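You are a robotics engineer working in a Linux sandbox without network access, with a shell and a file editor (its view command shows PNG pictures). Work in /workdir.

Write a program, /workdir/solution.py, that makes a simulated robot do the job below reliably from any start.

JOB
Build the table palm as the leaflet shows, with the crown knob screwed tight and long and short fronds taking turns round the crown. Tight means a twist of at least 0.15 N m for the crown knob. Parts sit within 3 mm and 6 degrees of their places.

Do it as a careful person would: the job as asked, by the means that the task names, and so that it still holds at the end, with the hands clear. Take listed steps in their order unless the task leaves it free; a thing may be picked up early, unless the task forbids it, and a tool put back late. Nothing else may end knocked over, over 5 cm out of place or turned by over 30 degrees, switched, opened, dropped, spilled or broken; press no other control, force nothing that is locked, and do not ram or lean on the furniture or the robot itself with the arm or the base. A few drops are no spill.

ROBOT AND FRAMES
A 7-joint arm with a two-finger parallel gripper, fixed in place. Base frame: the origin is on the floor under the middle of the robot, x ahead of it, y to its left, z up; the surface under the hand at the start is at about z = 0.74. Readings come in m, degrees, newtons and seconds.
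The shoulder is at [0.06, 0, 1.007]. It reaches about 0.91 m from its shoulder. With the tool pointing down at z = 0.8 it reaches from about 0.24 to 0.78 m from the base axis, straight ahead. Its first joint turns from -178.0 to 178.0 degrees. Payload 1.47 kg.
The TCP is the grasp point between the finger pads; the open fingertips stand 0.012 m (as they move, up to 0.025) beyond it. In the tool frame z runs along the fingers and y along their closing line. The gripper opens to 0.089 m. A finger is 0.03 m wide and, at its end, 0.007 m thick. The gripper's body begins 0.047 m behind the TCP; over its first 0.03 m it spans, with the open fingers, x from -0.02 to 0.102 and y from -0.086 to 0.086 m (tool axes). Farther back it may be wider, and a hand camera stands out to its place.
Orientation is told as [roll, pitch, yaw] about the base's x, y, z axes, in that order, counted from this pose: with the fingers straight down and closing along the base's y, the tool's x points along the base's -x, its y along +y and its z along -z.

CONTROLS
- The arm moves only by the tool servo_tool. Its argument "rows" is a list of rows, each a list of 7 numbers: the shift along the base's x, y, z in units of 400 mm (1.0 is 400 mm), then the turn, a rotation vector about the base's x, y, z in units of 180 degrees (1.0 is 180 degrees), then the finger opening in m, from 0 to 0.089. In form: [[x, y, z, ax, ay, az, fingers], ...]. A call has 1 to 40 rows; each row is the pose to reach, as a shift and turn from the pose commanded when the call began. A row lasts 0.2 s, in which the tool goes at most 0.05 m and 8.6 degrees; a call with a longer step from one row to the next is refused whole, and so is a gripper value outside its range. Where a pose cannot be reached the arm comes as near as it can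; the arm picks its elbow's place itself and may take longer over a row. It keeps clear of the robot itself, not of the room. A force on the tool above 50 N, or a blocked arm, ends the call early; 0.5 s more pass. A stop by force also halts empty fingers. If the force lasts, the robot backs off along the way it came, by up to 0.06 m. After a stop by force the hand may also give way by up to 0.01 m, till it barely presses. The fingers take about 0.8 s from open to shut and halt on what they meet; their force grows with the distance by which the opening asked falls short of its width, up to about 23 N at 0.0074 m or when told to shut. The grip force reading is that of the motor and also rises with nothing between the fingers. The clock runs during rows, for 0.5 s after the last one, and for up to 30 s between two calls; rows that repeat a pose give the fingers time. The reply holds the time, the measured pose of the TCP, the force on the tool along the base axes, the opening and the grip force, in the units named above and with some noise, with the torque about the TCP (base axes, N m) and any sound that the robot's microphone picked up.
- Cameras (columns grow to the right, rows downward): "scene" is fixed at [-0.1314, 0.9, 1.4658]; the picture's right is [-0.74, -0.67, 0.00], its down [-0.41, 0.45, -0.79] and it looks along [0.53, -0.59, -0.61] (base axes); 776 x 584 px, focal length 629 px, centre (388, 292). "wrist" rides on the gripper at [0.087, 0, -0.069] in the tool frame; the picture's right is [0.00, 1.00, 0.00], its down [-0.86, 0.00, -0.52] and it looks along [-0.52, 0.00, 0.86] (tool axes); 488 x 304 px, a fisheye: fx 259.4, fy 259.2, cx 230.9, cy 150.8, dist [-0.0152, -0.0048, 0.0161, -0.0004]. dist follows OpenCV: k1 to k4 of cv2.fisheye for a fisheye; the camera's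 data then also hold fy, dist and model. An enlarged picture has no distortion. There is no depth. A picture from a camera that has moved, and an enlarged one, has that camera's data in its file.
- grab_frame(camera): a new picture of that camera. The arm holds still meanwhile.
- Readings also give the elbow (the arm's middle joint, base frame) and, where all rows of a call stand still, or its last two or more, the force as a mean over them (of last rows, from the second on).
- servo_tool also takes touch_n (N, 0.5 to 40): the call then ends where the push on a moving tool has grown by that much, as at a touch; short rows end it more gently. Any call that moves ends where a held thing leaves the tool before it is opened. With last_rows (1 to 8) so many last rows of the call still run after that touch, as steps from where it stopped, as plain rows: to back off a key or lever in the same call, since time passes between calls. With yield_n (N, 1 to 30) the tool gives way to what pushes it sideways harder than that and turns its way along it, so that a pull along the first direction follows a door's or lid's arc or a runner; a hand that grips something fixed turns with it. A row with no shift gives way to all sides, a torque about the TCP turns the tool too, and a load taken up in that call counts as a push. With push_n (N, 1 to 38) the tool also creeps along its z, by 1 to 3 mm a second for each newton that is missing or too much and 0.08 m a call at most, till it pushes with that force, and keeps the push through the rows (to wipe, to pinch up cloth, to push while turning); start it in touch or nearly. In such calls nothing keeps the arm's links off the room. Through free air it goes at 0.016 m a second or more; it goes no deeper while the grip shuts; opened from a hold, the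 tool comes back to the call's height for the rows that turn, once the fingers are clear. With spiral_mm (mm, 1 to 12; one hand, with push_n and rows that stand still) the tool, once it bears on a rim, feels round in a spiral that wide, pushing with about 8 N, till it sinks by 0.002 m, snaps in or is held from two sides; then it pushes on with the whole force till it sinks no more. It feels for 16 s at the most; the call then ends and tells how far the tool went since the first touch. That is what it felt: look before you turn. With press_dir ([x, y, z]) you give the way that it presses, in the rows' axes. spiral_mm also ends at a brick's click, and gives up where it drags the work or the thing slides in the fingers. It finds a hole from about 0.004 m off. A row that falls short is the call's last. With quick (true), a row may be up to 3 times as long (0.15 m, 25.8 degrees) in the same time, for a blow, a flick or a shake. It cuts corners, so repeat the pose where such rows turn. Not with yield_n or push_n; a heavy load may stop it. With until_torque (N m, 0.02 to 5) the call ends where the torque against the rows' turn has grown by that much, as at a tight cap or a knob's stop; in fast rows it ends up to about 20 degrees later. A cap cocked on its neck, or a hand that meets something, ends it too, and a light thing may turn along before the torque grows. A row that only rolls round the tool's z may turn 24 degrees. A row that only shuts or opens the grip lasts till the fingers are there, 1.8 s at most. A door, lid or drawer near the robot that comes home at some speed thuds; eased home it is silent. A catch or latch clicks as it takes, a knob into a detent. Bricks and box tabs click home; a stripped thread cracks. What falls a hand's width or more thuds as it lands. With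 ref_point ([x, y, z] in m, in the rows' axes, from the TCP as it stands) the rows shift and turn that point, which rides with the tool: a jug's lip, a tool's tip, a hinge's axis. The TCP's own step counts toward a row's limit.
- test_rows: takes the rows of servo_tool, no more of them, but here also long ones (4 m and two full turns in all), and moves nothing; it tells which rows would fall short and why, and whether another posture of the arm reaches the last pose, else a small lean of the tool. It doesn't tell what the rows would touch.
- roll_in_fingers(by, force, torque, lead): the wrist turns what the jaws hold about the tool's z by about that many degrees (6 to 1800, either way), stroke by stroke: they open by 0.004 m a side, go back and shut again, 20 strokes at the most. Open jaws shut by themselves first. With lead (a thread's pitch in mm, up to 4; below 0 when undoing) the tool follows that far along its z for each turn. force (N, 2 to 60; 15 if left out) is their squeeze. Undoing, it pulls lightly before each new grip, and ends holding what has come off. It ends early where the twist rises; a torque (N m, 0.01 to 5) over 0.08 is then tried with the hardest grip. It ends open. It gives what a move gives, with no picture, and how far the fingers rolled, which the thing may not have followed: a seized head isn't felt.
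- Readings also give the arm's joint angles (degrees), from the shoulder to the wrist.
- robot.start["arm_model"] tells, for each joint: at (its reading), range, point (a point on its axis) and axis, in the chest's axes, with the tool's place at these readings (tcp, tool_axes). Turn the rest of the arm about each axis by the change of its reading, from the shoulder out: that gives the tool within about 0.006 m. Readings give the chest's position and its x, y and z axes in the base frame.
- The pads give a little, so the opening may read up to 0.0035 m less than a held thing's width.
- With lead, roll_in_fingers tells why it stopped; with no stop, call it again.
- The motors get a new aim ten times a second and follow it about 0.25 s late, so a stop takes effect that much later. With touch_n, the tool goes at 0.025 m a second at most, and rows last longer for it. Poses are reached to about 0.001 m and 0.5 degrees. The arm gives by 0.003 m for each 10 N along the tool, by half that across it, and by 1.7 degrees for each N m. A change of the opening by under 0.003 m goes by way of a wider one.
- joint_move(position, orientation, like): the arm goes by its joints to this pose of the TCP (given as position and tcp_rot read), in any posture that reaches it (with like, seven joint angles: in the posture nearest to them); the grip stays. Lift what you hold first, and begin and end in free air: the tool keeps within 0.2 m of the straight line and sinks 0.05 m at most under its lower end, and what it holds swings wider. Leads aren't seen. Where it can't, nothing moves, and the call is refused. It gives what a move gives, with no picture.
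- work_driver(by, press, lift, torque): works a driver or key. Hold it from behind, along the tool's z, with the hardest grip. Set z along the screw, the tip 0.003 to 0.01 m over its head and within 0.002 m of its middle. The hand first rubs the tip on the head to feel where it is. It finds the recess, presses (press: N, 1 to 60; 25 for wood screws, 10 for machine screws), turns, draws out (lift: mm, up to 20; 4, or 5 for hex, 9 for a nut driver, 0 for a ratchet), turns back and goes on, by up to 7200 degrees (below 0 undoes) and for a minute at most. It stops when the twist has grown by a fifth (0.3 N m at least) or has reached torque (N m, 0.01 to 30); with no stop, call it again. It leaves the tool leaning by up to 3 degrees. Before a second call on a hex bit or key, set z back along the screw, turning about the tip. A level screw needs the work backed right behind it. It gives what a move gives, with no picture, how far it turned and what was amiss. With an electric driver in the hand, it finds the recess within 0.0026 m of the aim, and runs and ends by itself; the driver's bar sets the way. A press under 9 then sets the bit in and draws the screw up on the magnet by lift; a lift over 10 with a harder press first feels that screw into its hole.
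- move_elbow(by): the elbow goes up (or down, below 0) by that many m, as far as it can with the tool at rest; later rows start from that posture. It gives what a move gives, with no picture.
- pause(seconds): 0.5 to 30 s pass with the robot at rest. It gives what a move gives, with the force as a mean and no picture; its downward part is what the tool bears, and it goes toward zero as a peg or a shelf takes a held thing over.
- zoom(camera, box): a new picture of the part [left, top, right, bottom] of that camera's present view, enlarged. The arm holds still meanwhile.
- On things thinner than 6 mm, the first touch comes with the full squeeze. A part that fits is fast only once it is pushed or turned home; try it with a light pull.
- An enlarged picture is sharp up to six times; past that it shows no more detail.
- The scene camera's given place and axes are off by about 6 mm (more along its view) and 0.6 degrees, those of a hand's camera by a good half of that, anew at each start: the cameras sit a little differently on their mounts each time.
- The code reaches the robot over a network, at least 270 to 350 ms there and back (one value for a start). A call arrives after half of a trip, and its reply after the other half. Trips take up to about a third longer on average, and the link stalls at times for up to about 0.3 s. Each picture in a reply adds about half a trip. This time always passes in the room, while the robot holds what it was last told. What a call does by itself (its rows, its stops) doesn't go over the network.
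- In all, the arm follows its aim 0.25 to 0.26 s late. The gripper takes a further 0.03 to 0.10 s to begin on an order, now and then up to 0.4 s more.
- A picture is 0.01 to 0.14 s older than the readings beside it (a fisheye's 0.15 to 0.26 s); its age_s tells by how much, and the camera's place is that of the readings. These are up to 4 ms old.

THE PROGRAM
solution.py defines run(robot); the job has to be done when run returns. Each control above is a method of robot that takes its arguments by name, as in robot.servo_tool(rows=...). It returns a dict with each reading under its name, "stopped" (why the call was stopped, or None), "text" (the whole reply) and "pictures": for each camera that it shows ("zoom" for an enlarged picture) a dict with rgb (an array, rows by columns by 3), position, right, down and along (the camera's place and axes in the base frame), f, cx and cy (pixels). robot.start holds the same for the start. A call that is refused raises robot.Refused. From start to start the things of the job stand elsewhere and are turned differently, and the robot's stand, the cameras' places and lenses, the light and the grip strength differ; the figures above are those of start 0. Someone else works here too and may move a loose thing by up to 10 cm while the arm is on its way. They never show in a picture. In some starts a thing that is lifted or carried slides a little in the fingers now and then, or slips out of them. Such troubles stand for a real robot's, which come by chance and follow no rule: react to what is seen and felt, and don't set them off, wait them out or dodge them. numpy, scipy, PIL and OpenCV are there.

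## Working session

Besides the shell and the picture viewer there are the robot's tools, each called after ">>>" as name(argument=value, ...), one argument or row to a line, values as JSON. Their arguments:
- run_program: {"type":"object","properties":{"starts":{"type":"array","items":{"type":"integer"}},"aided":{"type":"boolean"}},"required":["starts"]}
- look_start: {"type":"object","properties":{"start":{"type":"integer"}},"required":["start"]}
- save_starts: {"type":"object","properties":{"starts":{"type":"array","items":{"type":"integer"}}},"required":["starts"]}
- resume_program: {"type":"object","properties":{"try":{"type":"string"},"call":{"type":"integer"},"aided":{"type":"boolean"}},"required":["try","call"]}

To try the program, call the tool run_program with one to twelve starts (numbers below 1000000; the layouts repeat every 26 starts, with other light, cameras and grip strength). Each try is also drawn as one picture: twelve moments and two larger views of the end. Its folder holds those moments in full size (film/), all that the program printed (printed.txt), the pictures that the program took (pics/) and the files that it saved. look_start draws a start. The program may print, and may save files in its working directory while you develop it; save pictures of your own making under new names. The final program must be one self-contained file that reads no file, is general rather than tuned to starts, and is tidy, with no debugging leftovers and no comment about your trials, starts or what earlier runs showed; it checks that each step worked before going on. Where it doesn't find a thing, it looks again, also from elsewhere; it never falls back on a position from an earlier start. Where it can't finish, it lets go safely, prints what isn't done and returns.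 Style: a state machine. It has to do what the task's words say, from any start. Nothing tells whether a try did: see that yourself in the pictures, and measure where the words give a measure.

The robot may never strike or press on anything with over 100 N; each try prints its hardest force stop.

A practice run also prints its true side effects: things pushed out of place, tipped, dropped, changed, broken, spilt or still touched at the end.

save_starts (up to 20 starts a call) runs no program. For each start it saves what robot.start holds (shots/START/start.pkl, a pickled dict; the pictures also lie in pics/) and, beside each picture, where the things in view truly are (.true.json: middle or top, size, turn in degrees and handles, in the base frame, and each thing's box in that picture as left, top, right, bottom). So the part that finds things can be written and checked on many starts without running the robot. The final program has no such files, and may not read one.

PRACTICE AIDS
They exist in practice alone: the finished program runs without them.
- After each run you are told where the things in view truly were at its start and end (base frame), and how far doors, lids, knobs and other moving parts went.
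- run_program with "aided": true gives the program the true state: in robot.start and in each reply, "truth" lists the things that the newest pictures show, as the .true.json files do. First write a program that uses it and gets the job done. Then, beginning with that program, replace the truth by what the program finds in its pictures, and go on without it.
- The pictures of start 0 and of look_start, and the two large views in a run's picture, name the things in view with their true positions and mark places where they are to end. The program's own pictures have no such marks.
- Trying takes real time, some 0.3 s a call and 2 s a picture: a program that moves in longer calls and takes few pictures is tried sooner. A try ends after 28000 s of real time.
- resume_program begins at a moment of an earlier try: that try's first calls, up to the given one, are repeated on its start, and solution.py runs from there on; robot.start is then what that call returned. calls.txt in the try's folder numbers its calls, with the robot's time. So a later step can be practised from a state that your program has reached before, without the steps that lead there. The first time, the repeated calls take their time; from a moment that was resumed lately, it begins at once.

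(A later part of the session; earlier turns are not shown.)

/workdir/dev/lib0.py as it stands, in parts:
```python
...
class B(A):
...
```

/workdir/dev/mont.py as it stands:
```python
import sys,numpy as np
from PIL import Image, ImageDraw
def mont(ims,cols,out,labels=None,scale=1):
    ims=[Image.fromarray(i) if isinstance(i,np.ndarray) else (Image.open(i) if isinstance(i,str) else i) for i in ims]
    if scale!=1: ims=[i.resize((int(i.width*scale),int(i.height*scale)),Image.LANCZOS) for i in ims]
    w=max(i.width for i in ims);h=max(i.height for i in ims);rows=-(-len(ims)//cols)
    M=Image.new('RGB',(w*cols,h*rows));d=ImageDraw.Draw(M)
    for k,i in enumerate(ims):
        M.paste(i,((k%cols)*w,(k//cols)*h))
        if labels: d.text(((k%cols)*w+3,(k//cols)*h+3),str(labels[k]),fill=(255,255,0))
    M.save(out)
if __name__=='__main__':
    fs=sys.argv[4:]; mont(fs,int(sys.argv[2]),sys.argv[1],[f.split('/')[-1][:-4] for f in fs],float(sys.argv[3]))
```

View /workdir/start0/pics/000_scene.png

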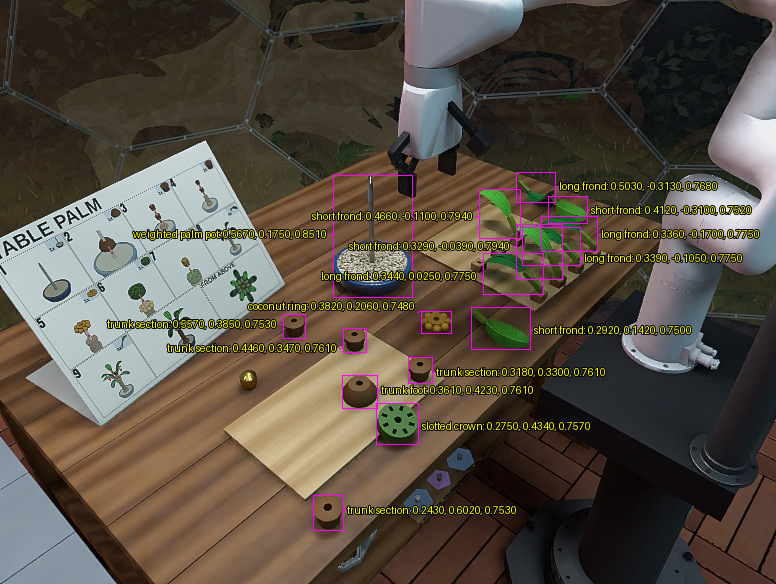

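```bash
cd /workdir; cat > dev/v1.py <<'E'
import pickle,sys,numpy as np
sys.path.insert(0,'dev')
from mont import mont
for s in (2,4,9,11):
    D=pickle.load(open(f'runs/009_start{s}/log.pkl','rb'))
    L=D['log']
    print(s,[ (i,e['tag']) for i,e in enumerate(L)])
    for t in D['truth']: print('  ',{k:(np.round(v,3).tolist() if not isinstance(v,(str,dict)) else v) for k,v in t.items() if k in('name','centre','tilt','turn','size','yaw')})
    if s==2: print(D['truth'][-1])
    ims=[e['pic']['rgb'] for e in L if 'frond' in e['tag']]
    mont(ims,6,f'pics/fr{s}.png',[i for i,e in enumerate(L) if 'frond' in e['tag']],0.66)
    ims=[e['pic']['rgb'] for e in L if 'survey' in e['tag']]
    mont(ims,3,f'pics/sv{s}.png',[i for i,e in enumerate(L) if 'survey' in e['tag']],1)
E
python dev/v1.py
```

```text
2 [(0, 'survey'), (1, 'survey'), (2, 'survey'), (3, 'survey'), (4, 'survey'), (5, 'survey'), (6, 'survey'), (7, 'survey'), (8, 'survey'), (9, 'scene'), (10, 'scene'), (11, 'scene'), (12, 'pot'), (13, 'pot'), (14, 'pot'), (15, 'pot'), (16, 'pot'), (17, 'long frond'), (18, 'long frond'), (19, 'long frond'), (20, 'short frond'), (21, 'short frond'), (22, 'short frond'), (23, 'long frond'), (24, 'long frond'), (25, 'long frond'), (26, 'trunk foot'), (27, 'trunk section'), (28, 'coconut ring'), (29, 'slotted crown')]
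   {'name': 'weighted palm pot', 'centre': [0.577, 0.068, 0.851], 'size': [0.152, 0.152, 0.222], 'yaw': 86.0, 'tilt': 0}
   {'name': 'trunk foot', 'centre': [0.408, 0.494, 0.761], 'size': [0.054, 0.051, 0.026], 'yaw': -175.0, 'tilt': 0}
   {'name': 'trunk section', 'centre': [0.227, 0.299, 0.753], 'size': [0.037, 0.035, 0.027], 'yaw': 52.0, 'tilt': 0}
   {'name': 'trunk section', 'centre': [0.279, 0.093, 0.753], 'size': [0.037, 0.035, 0.027], 'yaw': 17.0, 'tilt': 0}
   {'name': 'trunk section', 'centre': [0.558, 0.22, 0.753], 'size': [0.037, 0.035, 0.027], 'yaw': 115.0, 'tilt': 0}
   {'name': 'trunk section', 'centre': [0.327, 0.266, 0.761], 'size': [0.037, 0.035, 0.027], 'yaw': -112.0, 'tilt': 0}
   {'name': 'coconut ring', 'centre': [0.203, 0.439, 0.748], 'size': [0.052, 0.052, 0.016], 'yaw': 35.0, 'tilt': 0}
   {'name': 'slotted crown', 'centre': [0.241, 0.198, 0.751], 'size': [0.058, 0.058, 0.022], 'yaw': 136.0, 'tilt': 0}
   {'name': 'long frond', 'centre': [0.349, -0.089, 0.775], 'size': [0.129, 0.052, 0.061], 'yaw': 0.0, 'tilt': 3}
   {'name': 'short frond', 'centre': [0.477, -0.154, 0.794], 'size': [0.103, 0.046, 0.098], 'yaw': 0.0, 'tilt': 3}
   {'name': 'long frond', 'centre': [0.35, -0.219, 0.775], 'size': [0.129, 0.052, 0.061], 'yaw': 0.0, 'tilt': 3}
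   {'name': 'short frond', 'centre': [0.337, -0.155, 0.794], 'size': [0.103, 0.046, 0.098], 'yaw': 0.0, 'tilt': 3}
   {'name': 'long frond', 'centre': [0.527, -0.38, 0.768], 'size': [0.129, 0.052, 0.061], 'yaw': -17.0, 'tilt': 162}
   {'name': 'short frond', 'centre': [0.387, 0.001, 0.754], 'size': [0.103, 0.046, 0.098], 'yaw': 149.0, 'tilt': 76}
   {'name': 'long frond', 'centre': [0.328, -0.34, 0.761], 'size': [0.129, 0.052, 0.061], 'yaw': 92.0, 'tilt': 9}
   {'name': 'short frond', 'centre': [0.478, -0.219, 0.794], 'size': [0.103, 0.046, 0.098], 'yaw': 0.0, 'tilt': 3}
{'name': 'short frond', 'centre': [0.478, -0.219, 0.794], 'size': [0.103, 0.046, 0.098], 'yaw': 0.0, 'tilt': 3, 'foot_top_z': [0.743, 0.846]}
4 [(0, 'survey'), (1, 'survey'), (2, 'survey'), (3, 'survey'), (4, 'survey'), (5, 'survey'), (6, 'survey'), (7, 'survey'), (8, 'survey'), (9, 'scene'), (10, 'scene'), (11, 'scene'), (12, 'pot'), (13, 'pot'), (14, 'pot'), (15, 'pot'), (16, 'pot'), (17, 'short frond'), (18, 'short frond'), (19, 'short frond'), (20, 'long frond'), (21, 'long frond'), (22, 'long frond'), (23, 'short frond'), (24, 'short frond'), (25, 'short frond'), (26, 'trunk foot'), (27, 'trunk section'), (28, 'coconut ring'), (29, 'slotted crown')]
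   {'name': 'weighted palm pot', 'centre': [0.515, 0.033, 0.851], 'size': [0.152, 0.152, 0.222], 'yaw': 19.0, 'tilt': 0}
   {'name': 'trunk foot', 'centre': [0.238, 0.204, 0.753], 'size': [0.054, 0.051, 0.026], 'yaw': -118.0, 'tilt': 0}
   {'name': 'trunk section', 'centre': [0.296, 0.435, 0.761], 'size': [0.037, 0.035, 0.027], 'yaw': -77.0, 'tilt': 0}
   {'name': 'trunk section', 'centre': [0.523, 0.194, 0.753], 'size': [0.037, 0.035, 0.027], 'yaw': -94.0, 'tilt': 0}
   {'name': 'trunk section', 'centre': [0.548, 0.335, 0.753], 'size': [0.037, 0.035, 0.027], 'yaw': 103.0, 'tilt': 0}
   {'name': 'trunk section', 'centre': [0.287, 0.052, 0.753], 'size': [0.037, 0.035, 0.027], 'yaw': 135.0, 'tilt': 0}
   {'name': 'coconut ring', 'centre': [0.392, 0.24, 0.756], 'size': [0.052, 0.052, 0.016], 'yaw': 143.0, 'tilt': 0}
   {'name': 'slotted crown', 'centre': [0.411, 0.419, 0.759], 'size': [0.058, 0.058, 0.022], 'yaw': -143.0, 'tilt': 0}
   {'name': 'long frond', 'centre': [0.332, -0.122, 0.775], 'size': [0.129, 0.052, 0.061], 'yaw': 0.0, 'tilt': 3}
   {'name': 'short frond', 'centre': [0.459, -0.187, 0.794], 'size': [0.103, 0.046, 0.098], 'yaw': 0.0, 'tilt': 3}
   {'name': 'long frond', 'centre': [0.332, -0.252, 0.775], 'size': [0.129, 0.052, 0.061], 'yaw': 0.0, 'tilt': 3}
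   {'name': 'short frond', 'centre': [0.316, -0.376, 0.757], 'size': [0.103, 0.046, 0.098], 'yaw': -46.0, 'tilt': 82}
   {'name': 'long frond', 'centre': [0.447, -0.445, 0.757], 'size': [0.129, 0.052, 0.061], 'yaw': -37.0, 'tilt': 13}
   {'name': 'short frond', 'centre': [0.459, -0.122, 0.794], 'size': [0.103, 0.046, 0.098], 'yaw': 0.0, 'tilt': 3}
   {'name': 'long frond', 'centre': [0.332, -0.317, 0.775], 'size': [0.129, 0.052, 0.061], 'yaw': 0.0, 'tilt': 3}
   {'name': 'short frond', 'centre': [0.686, -0.255, 0.749], 'size': [0.103, 0.046, 0.098], 'yaw': 170.0, 'tilt': 67}
9 [(0, 'survey'), (1, 'survey'), (2, 'survey'), (3, 'survey'), (4, 'survey'), (5, 'survey'), (6, 'survey'), (7, 'survey'), (8, 'survey'), (9, 'scene'), (10, 'scene'), (11, 'scene'), (12, 'pot'), (13, 'pot'), (14, 'pot'), (15, 'pot'), (16, 'pot'), (17, 'short frond'), (18, 'short frond'), (19, 'short frond'), (20, 'long frond'), (21, 'long frond'), (22, 'long frond'), (23, 'trunk foot'), (24, 'trunk section'), (25, 'coconut ring'), (26, 'slotted crown')]
   {'name': 'weighted palm pot', 'centre': [0.665, 0.182, 0.851], 'size': [0.152, 0.152, 0.222], 'yaw': -38.0, 'tilt': 0}
   {'name': 'trunk foot', 'centre': [0.523, 0.378, 0.761], 'size': [0.054, 0.051, 0.026], 'yaw': -170.0, 'tilt': 0}
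   {'name': 'trunk section', 'centre': [0.634, 0.574, 0.753], 'size': [0.037, 0.035, 0.027], 'yaw': -106.0, 'tilt': 0}
   {'name': 'trunk section', 'centre': [0.645, 0.426, 0.753], 'size': [0.037, 0.035, 0.027], 'yaw': -39.0, 'tilt': 0}
   {'name': 'trunk section', 'centre': [0.474, 0.145, 0.753], 'size': [0.037, 0.035, 0.027], 'yaw': 125.0, 'tilt': 0}
   {'name': 'trunk section', 'centre': [0.453, 0.532, 0.761], 'size': [0.037, 0.035, 0.027], 'yaw': -165.0, 'tilt': 0}
   {'name': 'coconut ring', 'centre': [0.333, 0.498, 0.748], 'size': [0.052, 0.052, 0.016], 'yaw': 72.0, 'tilt': 0}
   {'name': 'slotted crown', 'centre': [0.339, 0.343, 0.751], 'size': [0.058, 0.058, 0.022], 'yaw': -130.0, 'tilt': 0}
   {'name': 'long frond', 'centre': [0.446, 0.021, 0.775], 'size': [0.129, 0.052, 0.061], 'yaw': -4.0, 'tilt': 3}
   {'name': 'short frond', 'centre': [0.335, 0.161, 0.75], 'size': [0.103, 0.046, 0.098], 'yaw': 118.0, 'tilt': 70}
   {'name': 'long frond', 'centre': [0.437, -0.109, 0.775], 'size': [0.129, 0.052, 0.061], 'yaw': -4.0, 'tilt': 3}
   {'name': 'short frond', 'centre': [0.429, -0.043, 0.794], 'size': [0.103, 0.046, 0.098], 'yaw': -4.0, 'tilt': 3}
   {'name': 'long frond', 'centre': [0.562, -0.222, 0.769], 'size': [0.129, 0.052, 0.061], 'yaw': 151.0, 'tilt': 2}
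   {'name': 'short frond', 'centre': [0.573, 0.012, 0.794], 'size': [0.103, 0.046, 0.098], 'yaw': -4.0, 'tilt': 3}
   {'name': 'long frond', 'centre': [0.356, -0.272, 0.768], 'size': [0.129, 0.052, 0.061], 'yaw': -49.0, 'tilt': 160}
   {'name': 'short frond', 'centre': [0.564, -0.118, 0.794], 'size': [0.103, 0.046, 0.098], 'yaw': -4.0, 'tilt': 3}
11 [(0, 'survey'), (1, 'survey'), (2, 'survey'), (3, 'survey'), (4, 'survey'), (5, 'survey'), (6, 'survey'), (7, 'survey'), (8, 'survey'), (9, 'scene'), (10, 'scene'), (11, 'scene'), (12, 'pot'), (13, 'pot'), (14, 'pot'), (15, 'pot'), (16, 'long frond'), (17, 'long frond'), (18, 'long frond'), (19, 'long frond'), (20, 'long frond'), (21, 'long frond'), (22, 'long frond'), (23, 'short frond'), (24, 'short frond'), (25, 'short frond'), (26, 'long frond'), (27, 'long frond'), (28, 'long frond'), (29, 'trunk foot'), (30, 'trunk section'), (31, 'coconut ring'), (32, 'slotted crown')]
   {'name': 'weighted palm pot', 'centre': [0.454, 0.095, 0.851], 'size': [0.152, 0.152, 0.222], 'yaw': -93.0, 'tilt': 0}
   {'name': 'trunk foot', 'centre': [0.611, 0.131, 0.753], 'size': [0.054, 0.051, 0.026], 'yaw': 31.0, 'tilt': 0}
   {'name': 'trunk section', 'centre': [0.226, 0.304, 0.753], 'size': [0.037, 0.035, 0.027], 'yaw': 31.0, 'tilt': 0}
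   {'name': 'trunk section', 'centre': [0.245, 0.136, 0.753], 'size': [0.037, 0.035, 0.027], 'yaw': -34.0, 'tilt': 0}
   {'name': 'trunk section', 'centre': [0.359, 0.447, 0.761], 'size': [0.037, 0.035, 0.027], 'yaw': -161.0, 'tilt': 0}
   {'name': 'trunk section', 'centre': [0.242, 0.234, 0.753], 'size': [0.037, 0.035, 0.027], 'yaw': 77.0, 'tilt': 0}
   {'name': 'coconut ring', 'centre': [0.301, 0.542, 0.748], 'size': [0.052, 0.052, 0.016], 'yaw': -140.0, 'tilt': 0}
   {'name': 'slotted crown', 'centre': [0.262, 0.429, 0.755], 'size': [0.058, 0.058, 0.022], 'yaw': -62.0, 'tilt': 10}
   {'name': 'long frond', 'centre': [0.331, 0.092, 0.757], 'size': [0.129, 0.052, 0.061], 'yaw': 89.0, 'tilt': 13}
   {'name': 'short frond', 'centre': [0.493, -0.143, 0.794], 'size': [0.103, 0.046, 0.098], 'yaw': 0.0, 'tilt': 3}
   {'name': 'long frond', 'centre': [0.303, -0.2, 0.761], 'size': [0.129, 0.052, 0.061], 'yaw': 54.0, 'tilt': 9}
   {'name': 'short frond', 'centre': [0.271, 0.013, 0.749], 'size': [0.103, 0.046, 0.098], 'yaw': -76.0, 'tilt': 67}
   {'name': 'long frond', 'centre': [0.591, -0.087, 0.757], 'size': [0.129, 0.052, 0.061], 'yaw': 97.0, 'tilt': 13}
   {'name': 'short frond', 'centre': [0.512, -0.381, 0.75], 'size': [0.103, 0.046, 0.098], 'yaw': -140.0, 'tilt': 70}
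   {'name': 'long frond', 'centre': [0.286, -0.348, 0.761], 'size': [0.129, 0.052, 0.061], 'yaw': 47.0, 'tilt': 9}
   {'name': 'short frond', 'centre': [0.493, -0.208, 0.794], 'size': [0.103, 0.046, 0.098], 'yaw': 0.0, 'tilt': 3}
```

View /workdir/pics/fr2.png

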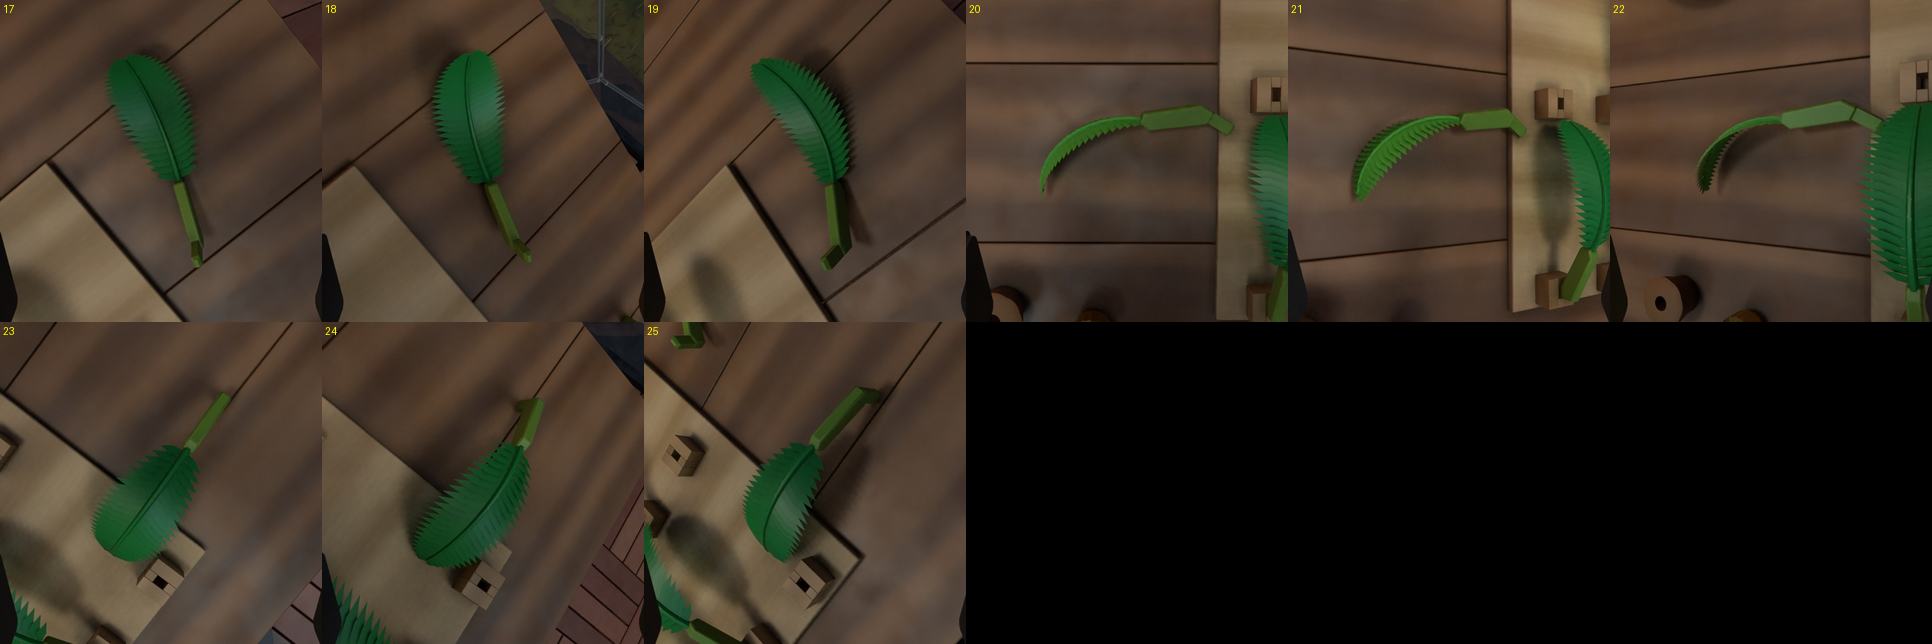

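View /workdir/pics/fr4.png

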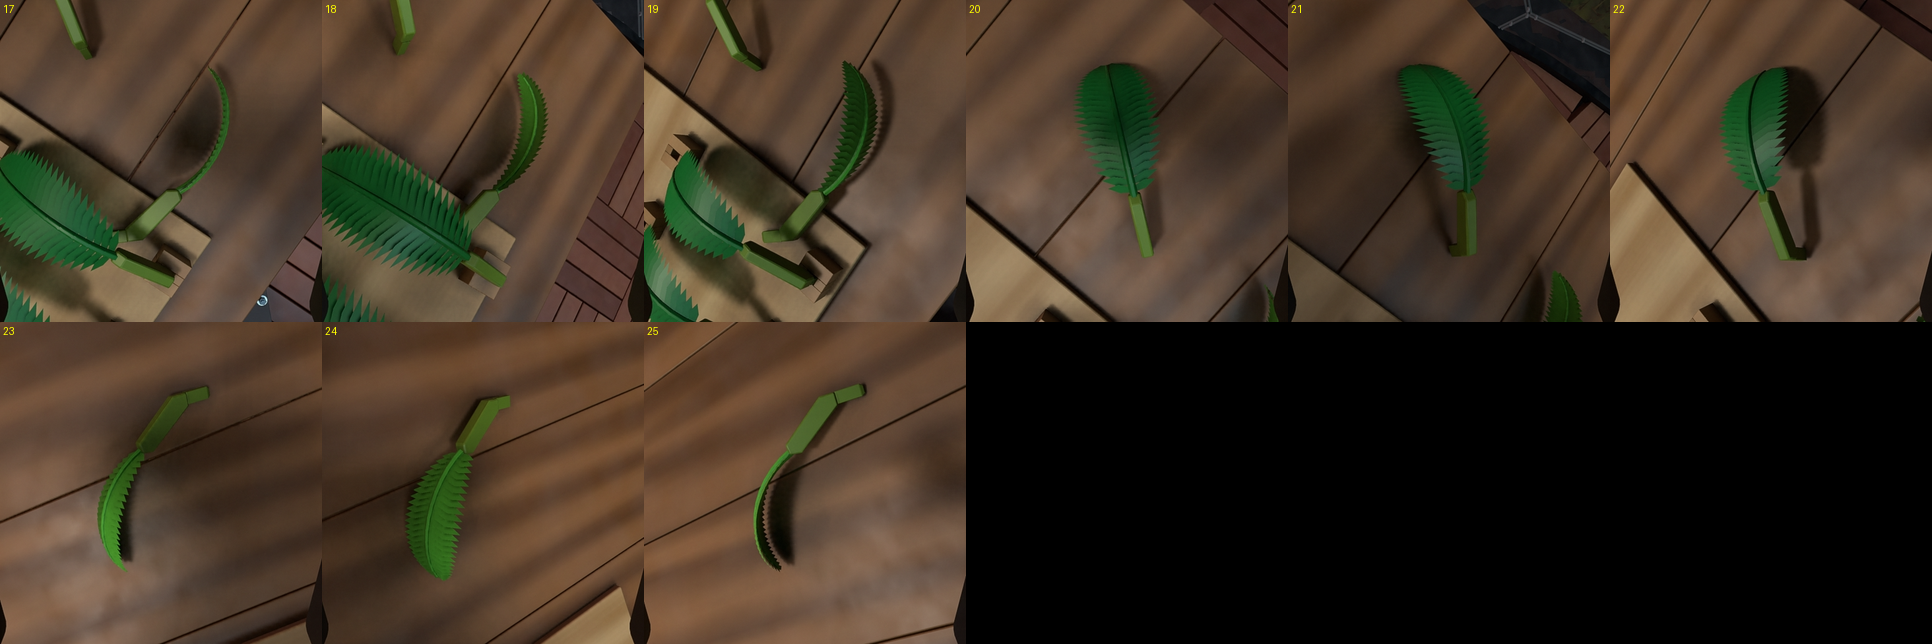

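View /workdir/pics/sv2.png

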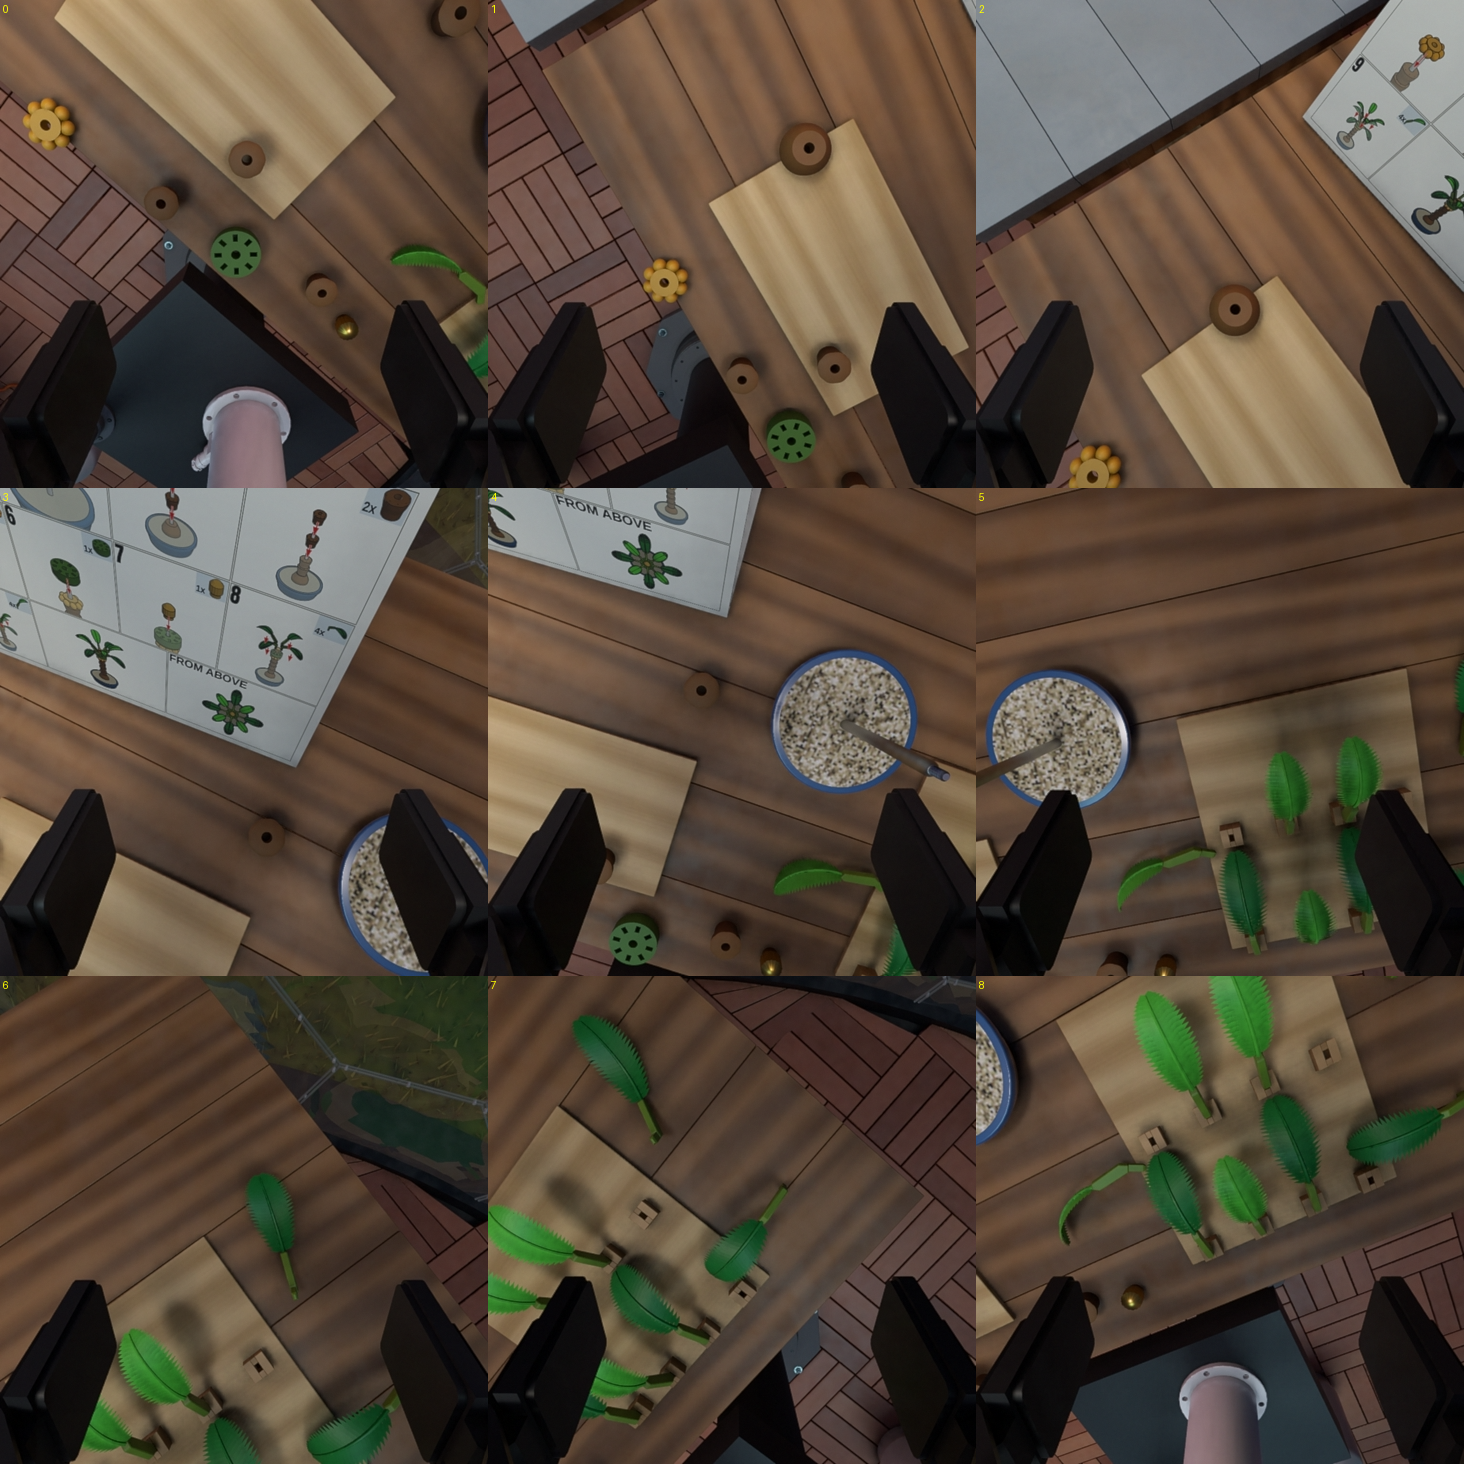

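```bash
cd /workdir; cat > dev/v2.py <<'E'
import pickle,sys,numpy as np
sys.path.insert(0,'dev')
from mont import mont
L=pickle.load(open('runs/004_start0/log.pkl','rb'))
mont([L[i]['pic']['rgb'] for i in range(8,20)],4,'pics/t.png',list(range(8,20)),1)
print([(i,L[i]['tag'],round(L[i]['pic']['f'])) for i in range(8,21)])
L=pickle.load(open('runs/008_start0/log.pkl','rb'))
print([(i,e['tag'],e['cam']) for i,e in enumerate(L)])
L6=pickle.load(open('runs/006_start0/log.pkl','rb'))
print([(i,e['tag'],e['cam']) for i,e in enumerate(L6)])
E
python dev/v2.py
```

```text
[(8, 'long', 696), (9, 'long', 622), (10, 'long', 626), (11, 'long', 622), (12, 'long', 691), (13, 'long', 691), (14, 'short', 683), (15, 'short', 633), (16, 'short', 633), (17, 'short', 622), (18, 'short', 696), (19, 'short', 692), (20, 'short', 629)]
[(0, 'long', 'wrist'), (1, 'in', 'scene'), (2, 'after', 'scene'), (3, 'long', 'wrist'), (4, 'in', 'scene'), (5, 'after', 'scene'), (6, 'short', 'wrist'), (7, 'in', 'scene'), (8, 'after', 'scene'), (9, 'short', 'wrist'), (10, 'in', 'scene'), (11, 'after', 'scene')]
[(0, 'foot', 'wrist'), (1, 'foothov', 'wrist'), (2, 's', 'wrist'), (3, 'shov', 'wrist'), (4, 's', 'wrist'), (5, 'shov', 'wrist'), (6, 's', 'wrist'), (7, 'shov', 'wrist'), (8, 's', 'wrist'), (9, 'shov', 'wrist'), (10, 'ring', 'wrist'), (11, 'ringhov', 'wrist'), (12, 'stack', 'scene'), (13, 'crownpre', 'wrist'), (14, 'crown', 'wrist'), (15, 'crownhov', 'wrist'), (16, 'stack', 'scene'), (17, 'knob', 'wrist'), (18, 'knobside', 'scene'), (19, 'knobside', 'scene'), (20, 'knobhov', 'wrist'), (21, 'screw', 'scene'), (22, 'screw', 'scene'), (23, 'screw', 'scene'), (24, 'stack', 'scene'), (25, 'crowntop', 'wrist'), (26, 'crowntop', 'wrist'), (27, 'crowntop', 'wrist')]
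```

View /workdir/pics/t.png

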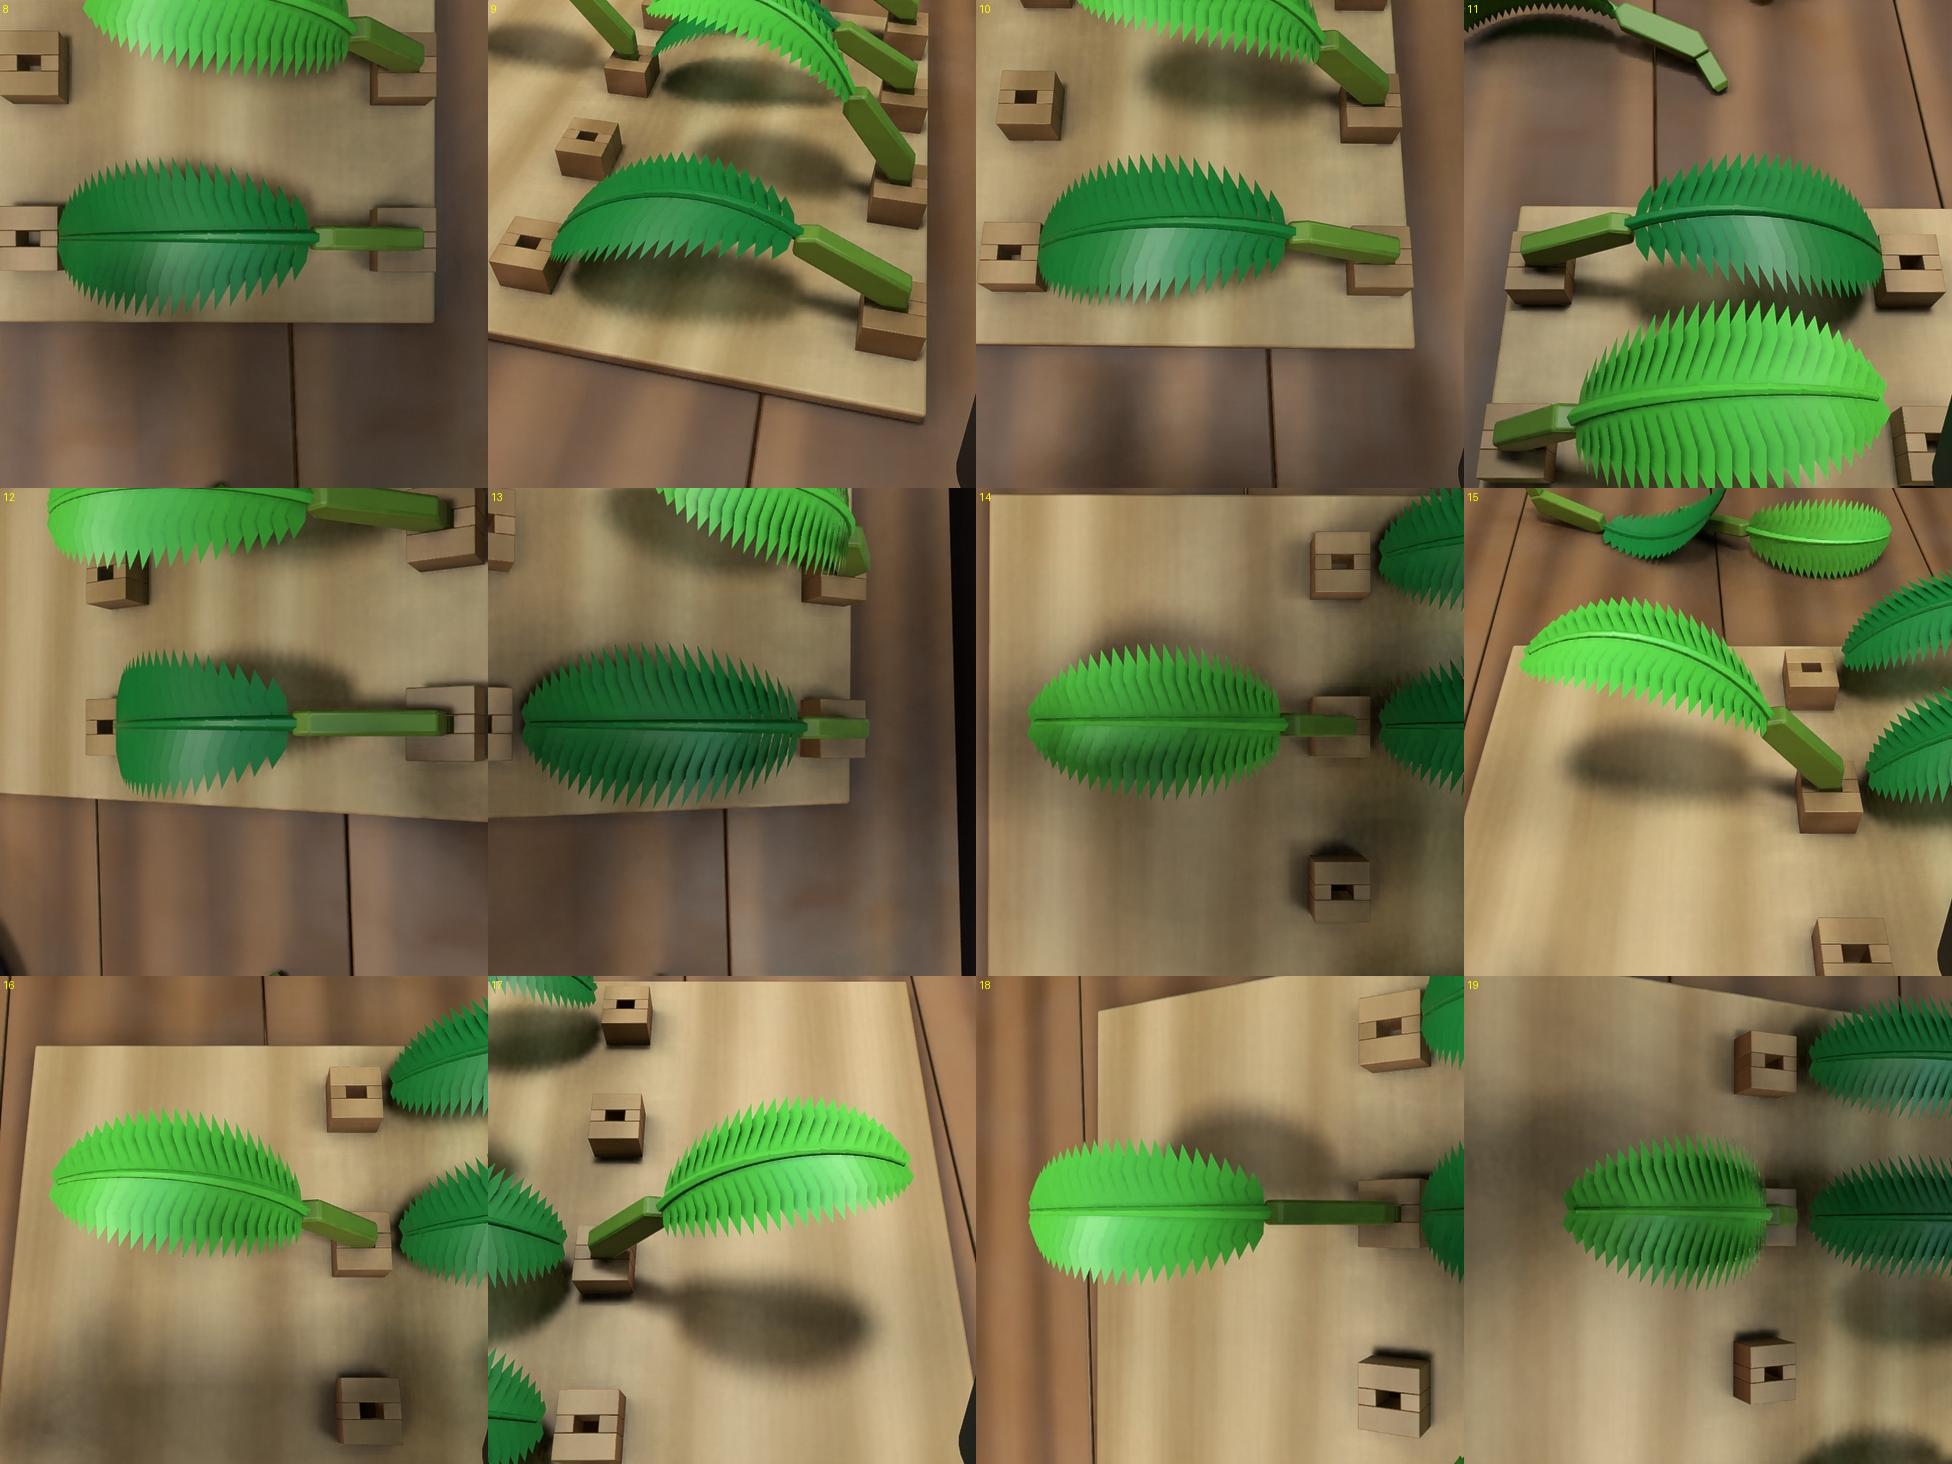

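```bash
cd /workdir; cat > dev/v2.py <<'E'
import pickle,sys,numpy as np
sys.path.insert(0,'dev')
from mont import mont
L=pickle.load(open('runs/008_start0/log.pkl','rb'))
L6=pickle.load(open('runs/006_start0/log.pkl','rb'))
L5=pickle.load(open('runs/005_start0/log.pkl','rb'))
ims=[L[0],L[6],L5[13],L5[14],L5[19],L5[20],L6[0],L6[1],L6[3],L6[11],L6[15],L6[17],L6[20],L6[25],L6[13]]
mont([e['pic']['rgb'] for e in ims],5,'pics/t.png',[e['tag'] for e in ims],0.75)
E
python dev/v2.py
```

```text
(no output)
```

View /workdir/pics/t.png

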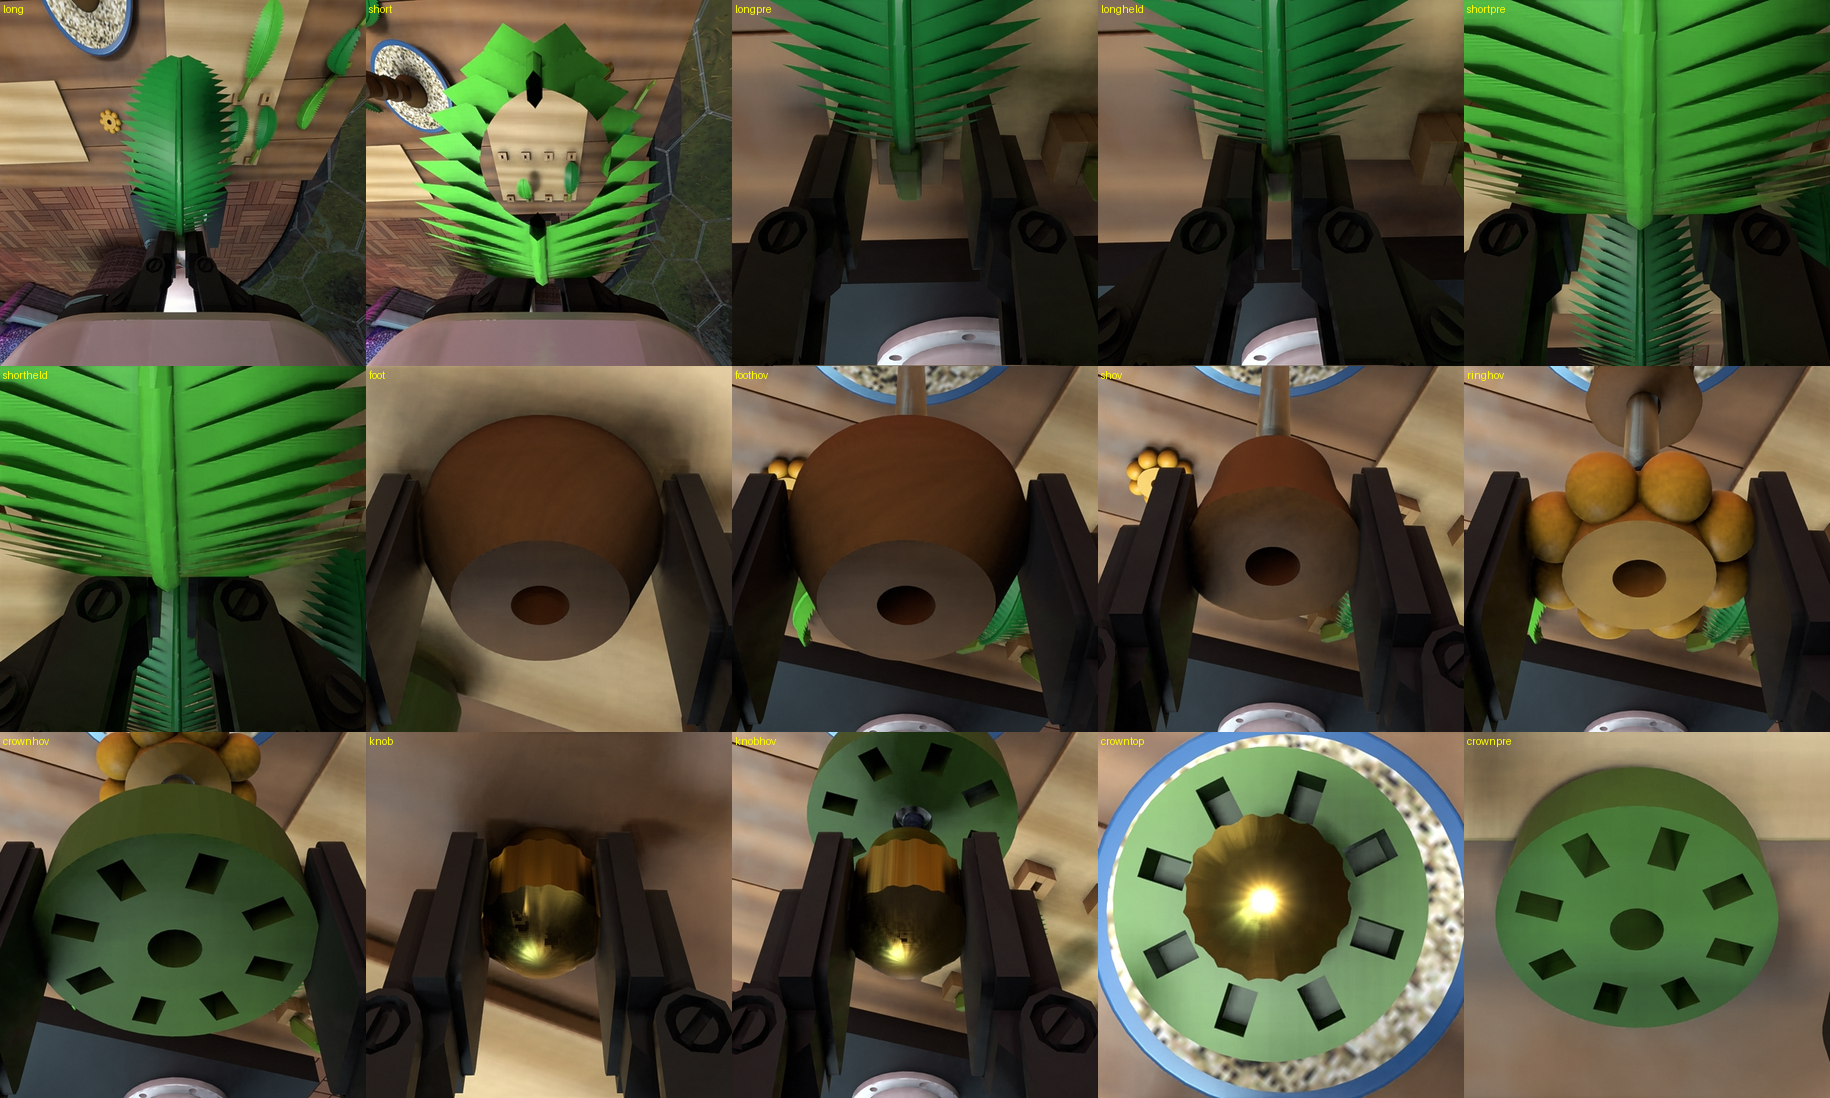

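```bash
cd /workdir; cat > dev/v2.py <<'E'
import pickle,sys,numpy as np,cv2
sys.path.insert(0,'dev')
from mont import mont
L5=pickle.load(open('runs/005_start0/log.pkl','rb'))
print([(i,L5[i]['tag'],round(L5[i]['pic']['f'])) for i in range(13,25)])
ims=[L5[i]['pic']['rgb'] for i in (15,16,21,22)]
A=pickle.load(open('runs/009_start4/log.pkl','rb'))['log'];B=pickle.load(open('runs/009_start2/log.pkl','rb'))['log']
ims+=[cv2.resize(A[25]['pic']['rgb'][70:216,230:424],None,fx=4,fy=4,interpolation=cv2.INTER_CUBIC),cv2.resize(B[19]['pic']['rgb'][270:416,190:384],None,fx=4,fy=4,interpolation=cv2.INTER_CUBIC)]
mont(ims,3,'pics/t.png',None,0.85)
E
python dev/v2.py
```

```text
[(13, 'longpre', 494), (14, 'longheld', 494), (15, 'longside', 2347), (16, 'longside', 4965), (17, 'longedge', 4427), (18, 'longedge', 4427), (19, 'shortpre', 495), (20, 'shortheld', 492), (21, 'shortside', 2355), (22, 'shortside', 4965), (23, 'shortedge', 4427), (24, 'shortedge', 4427)]
```

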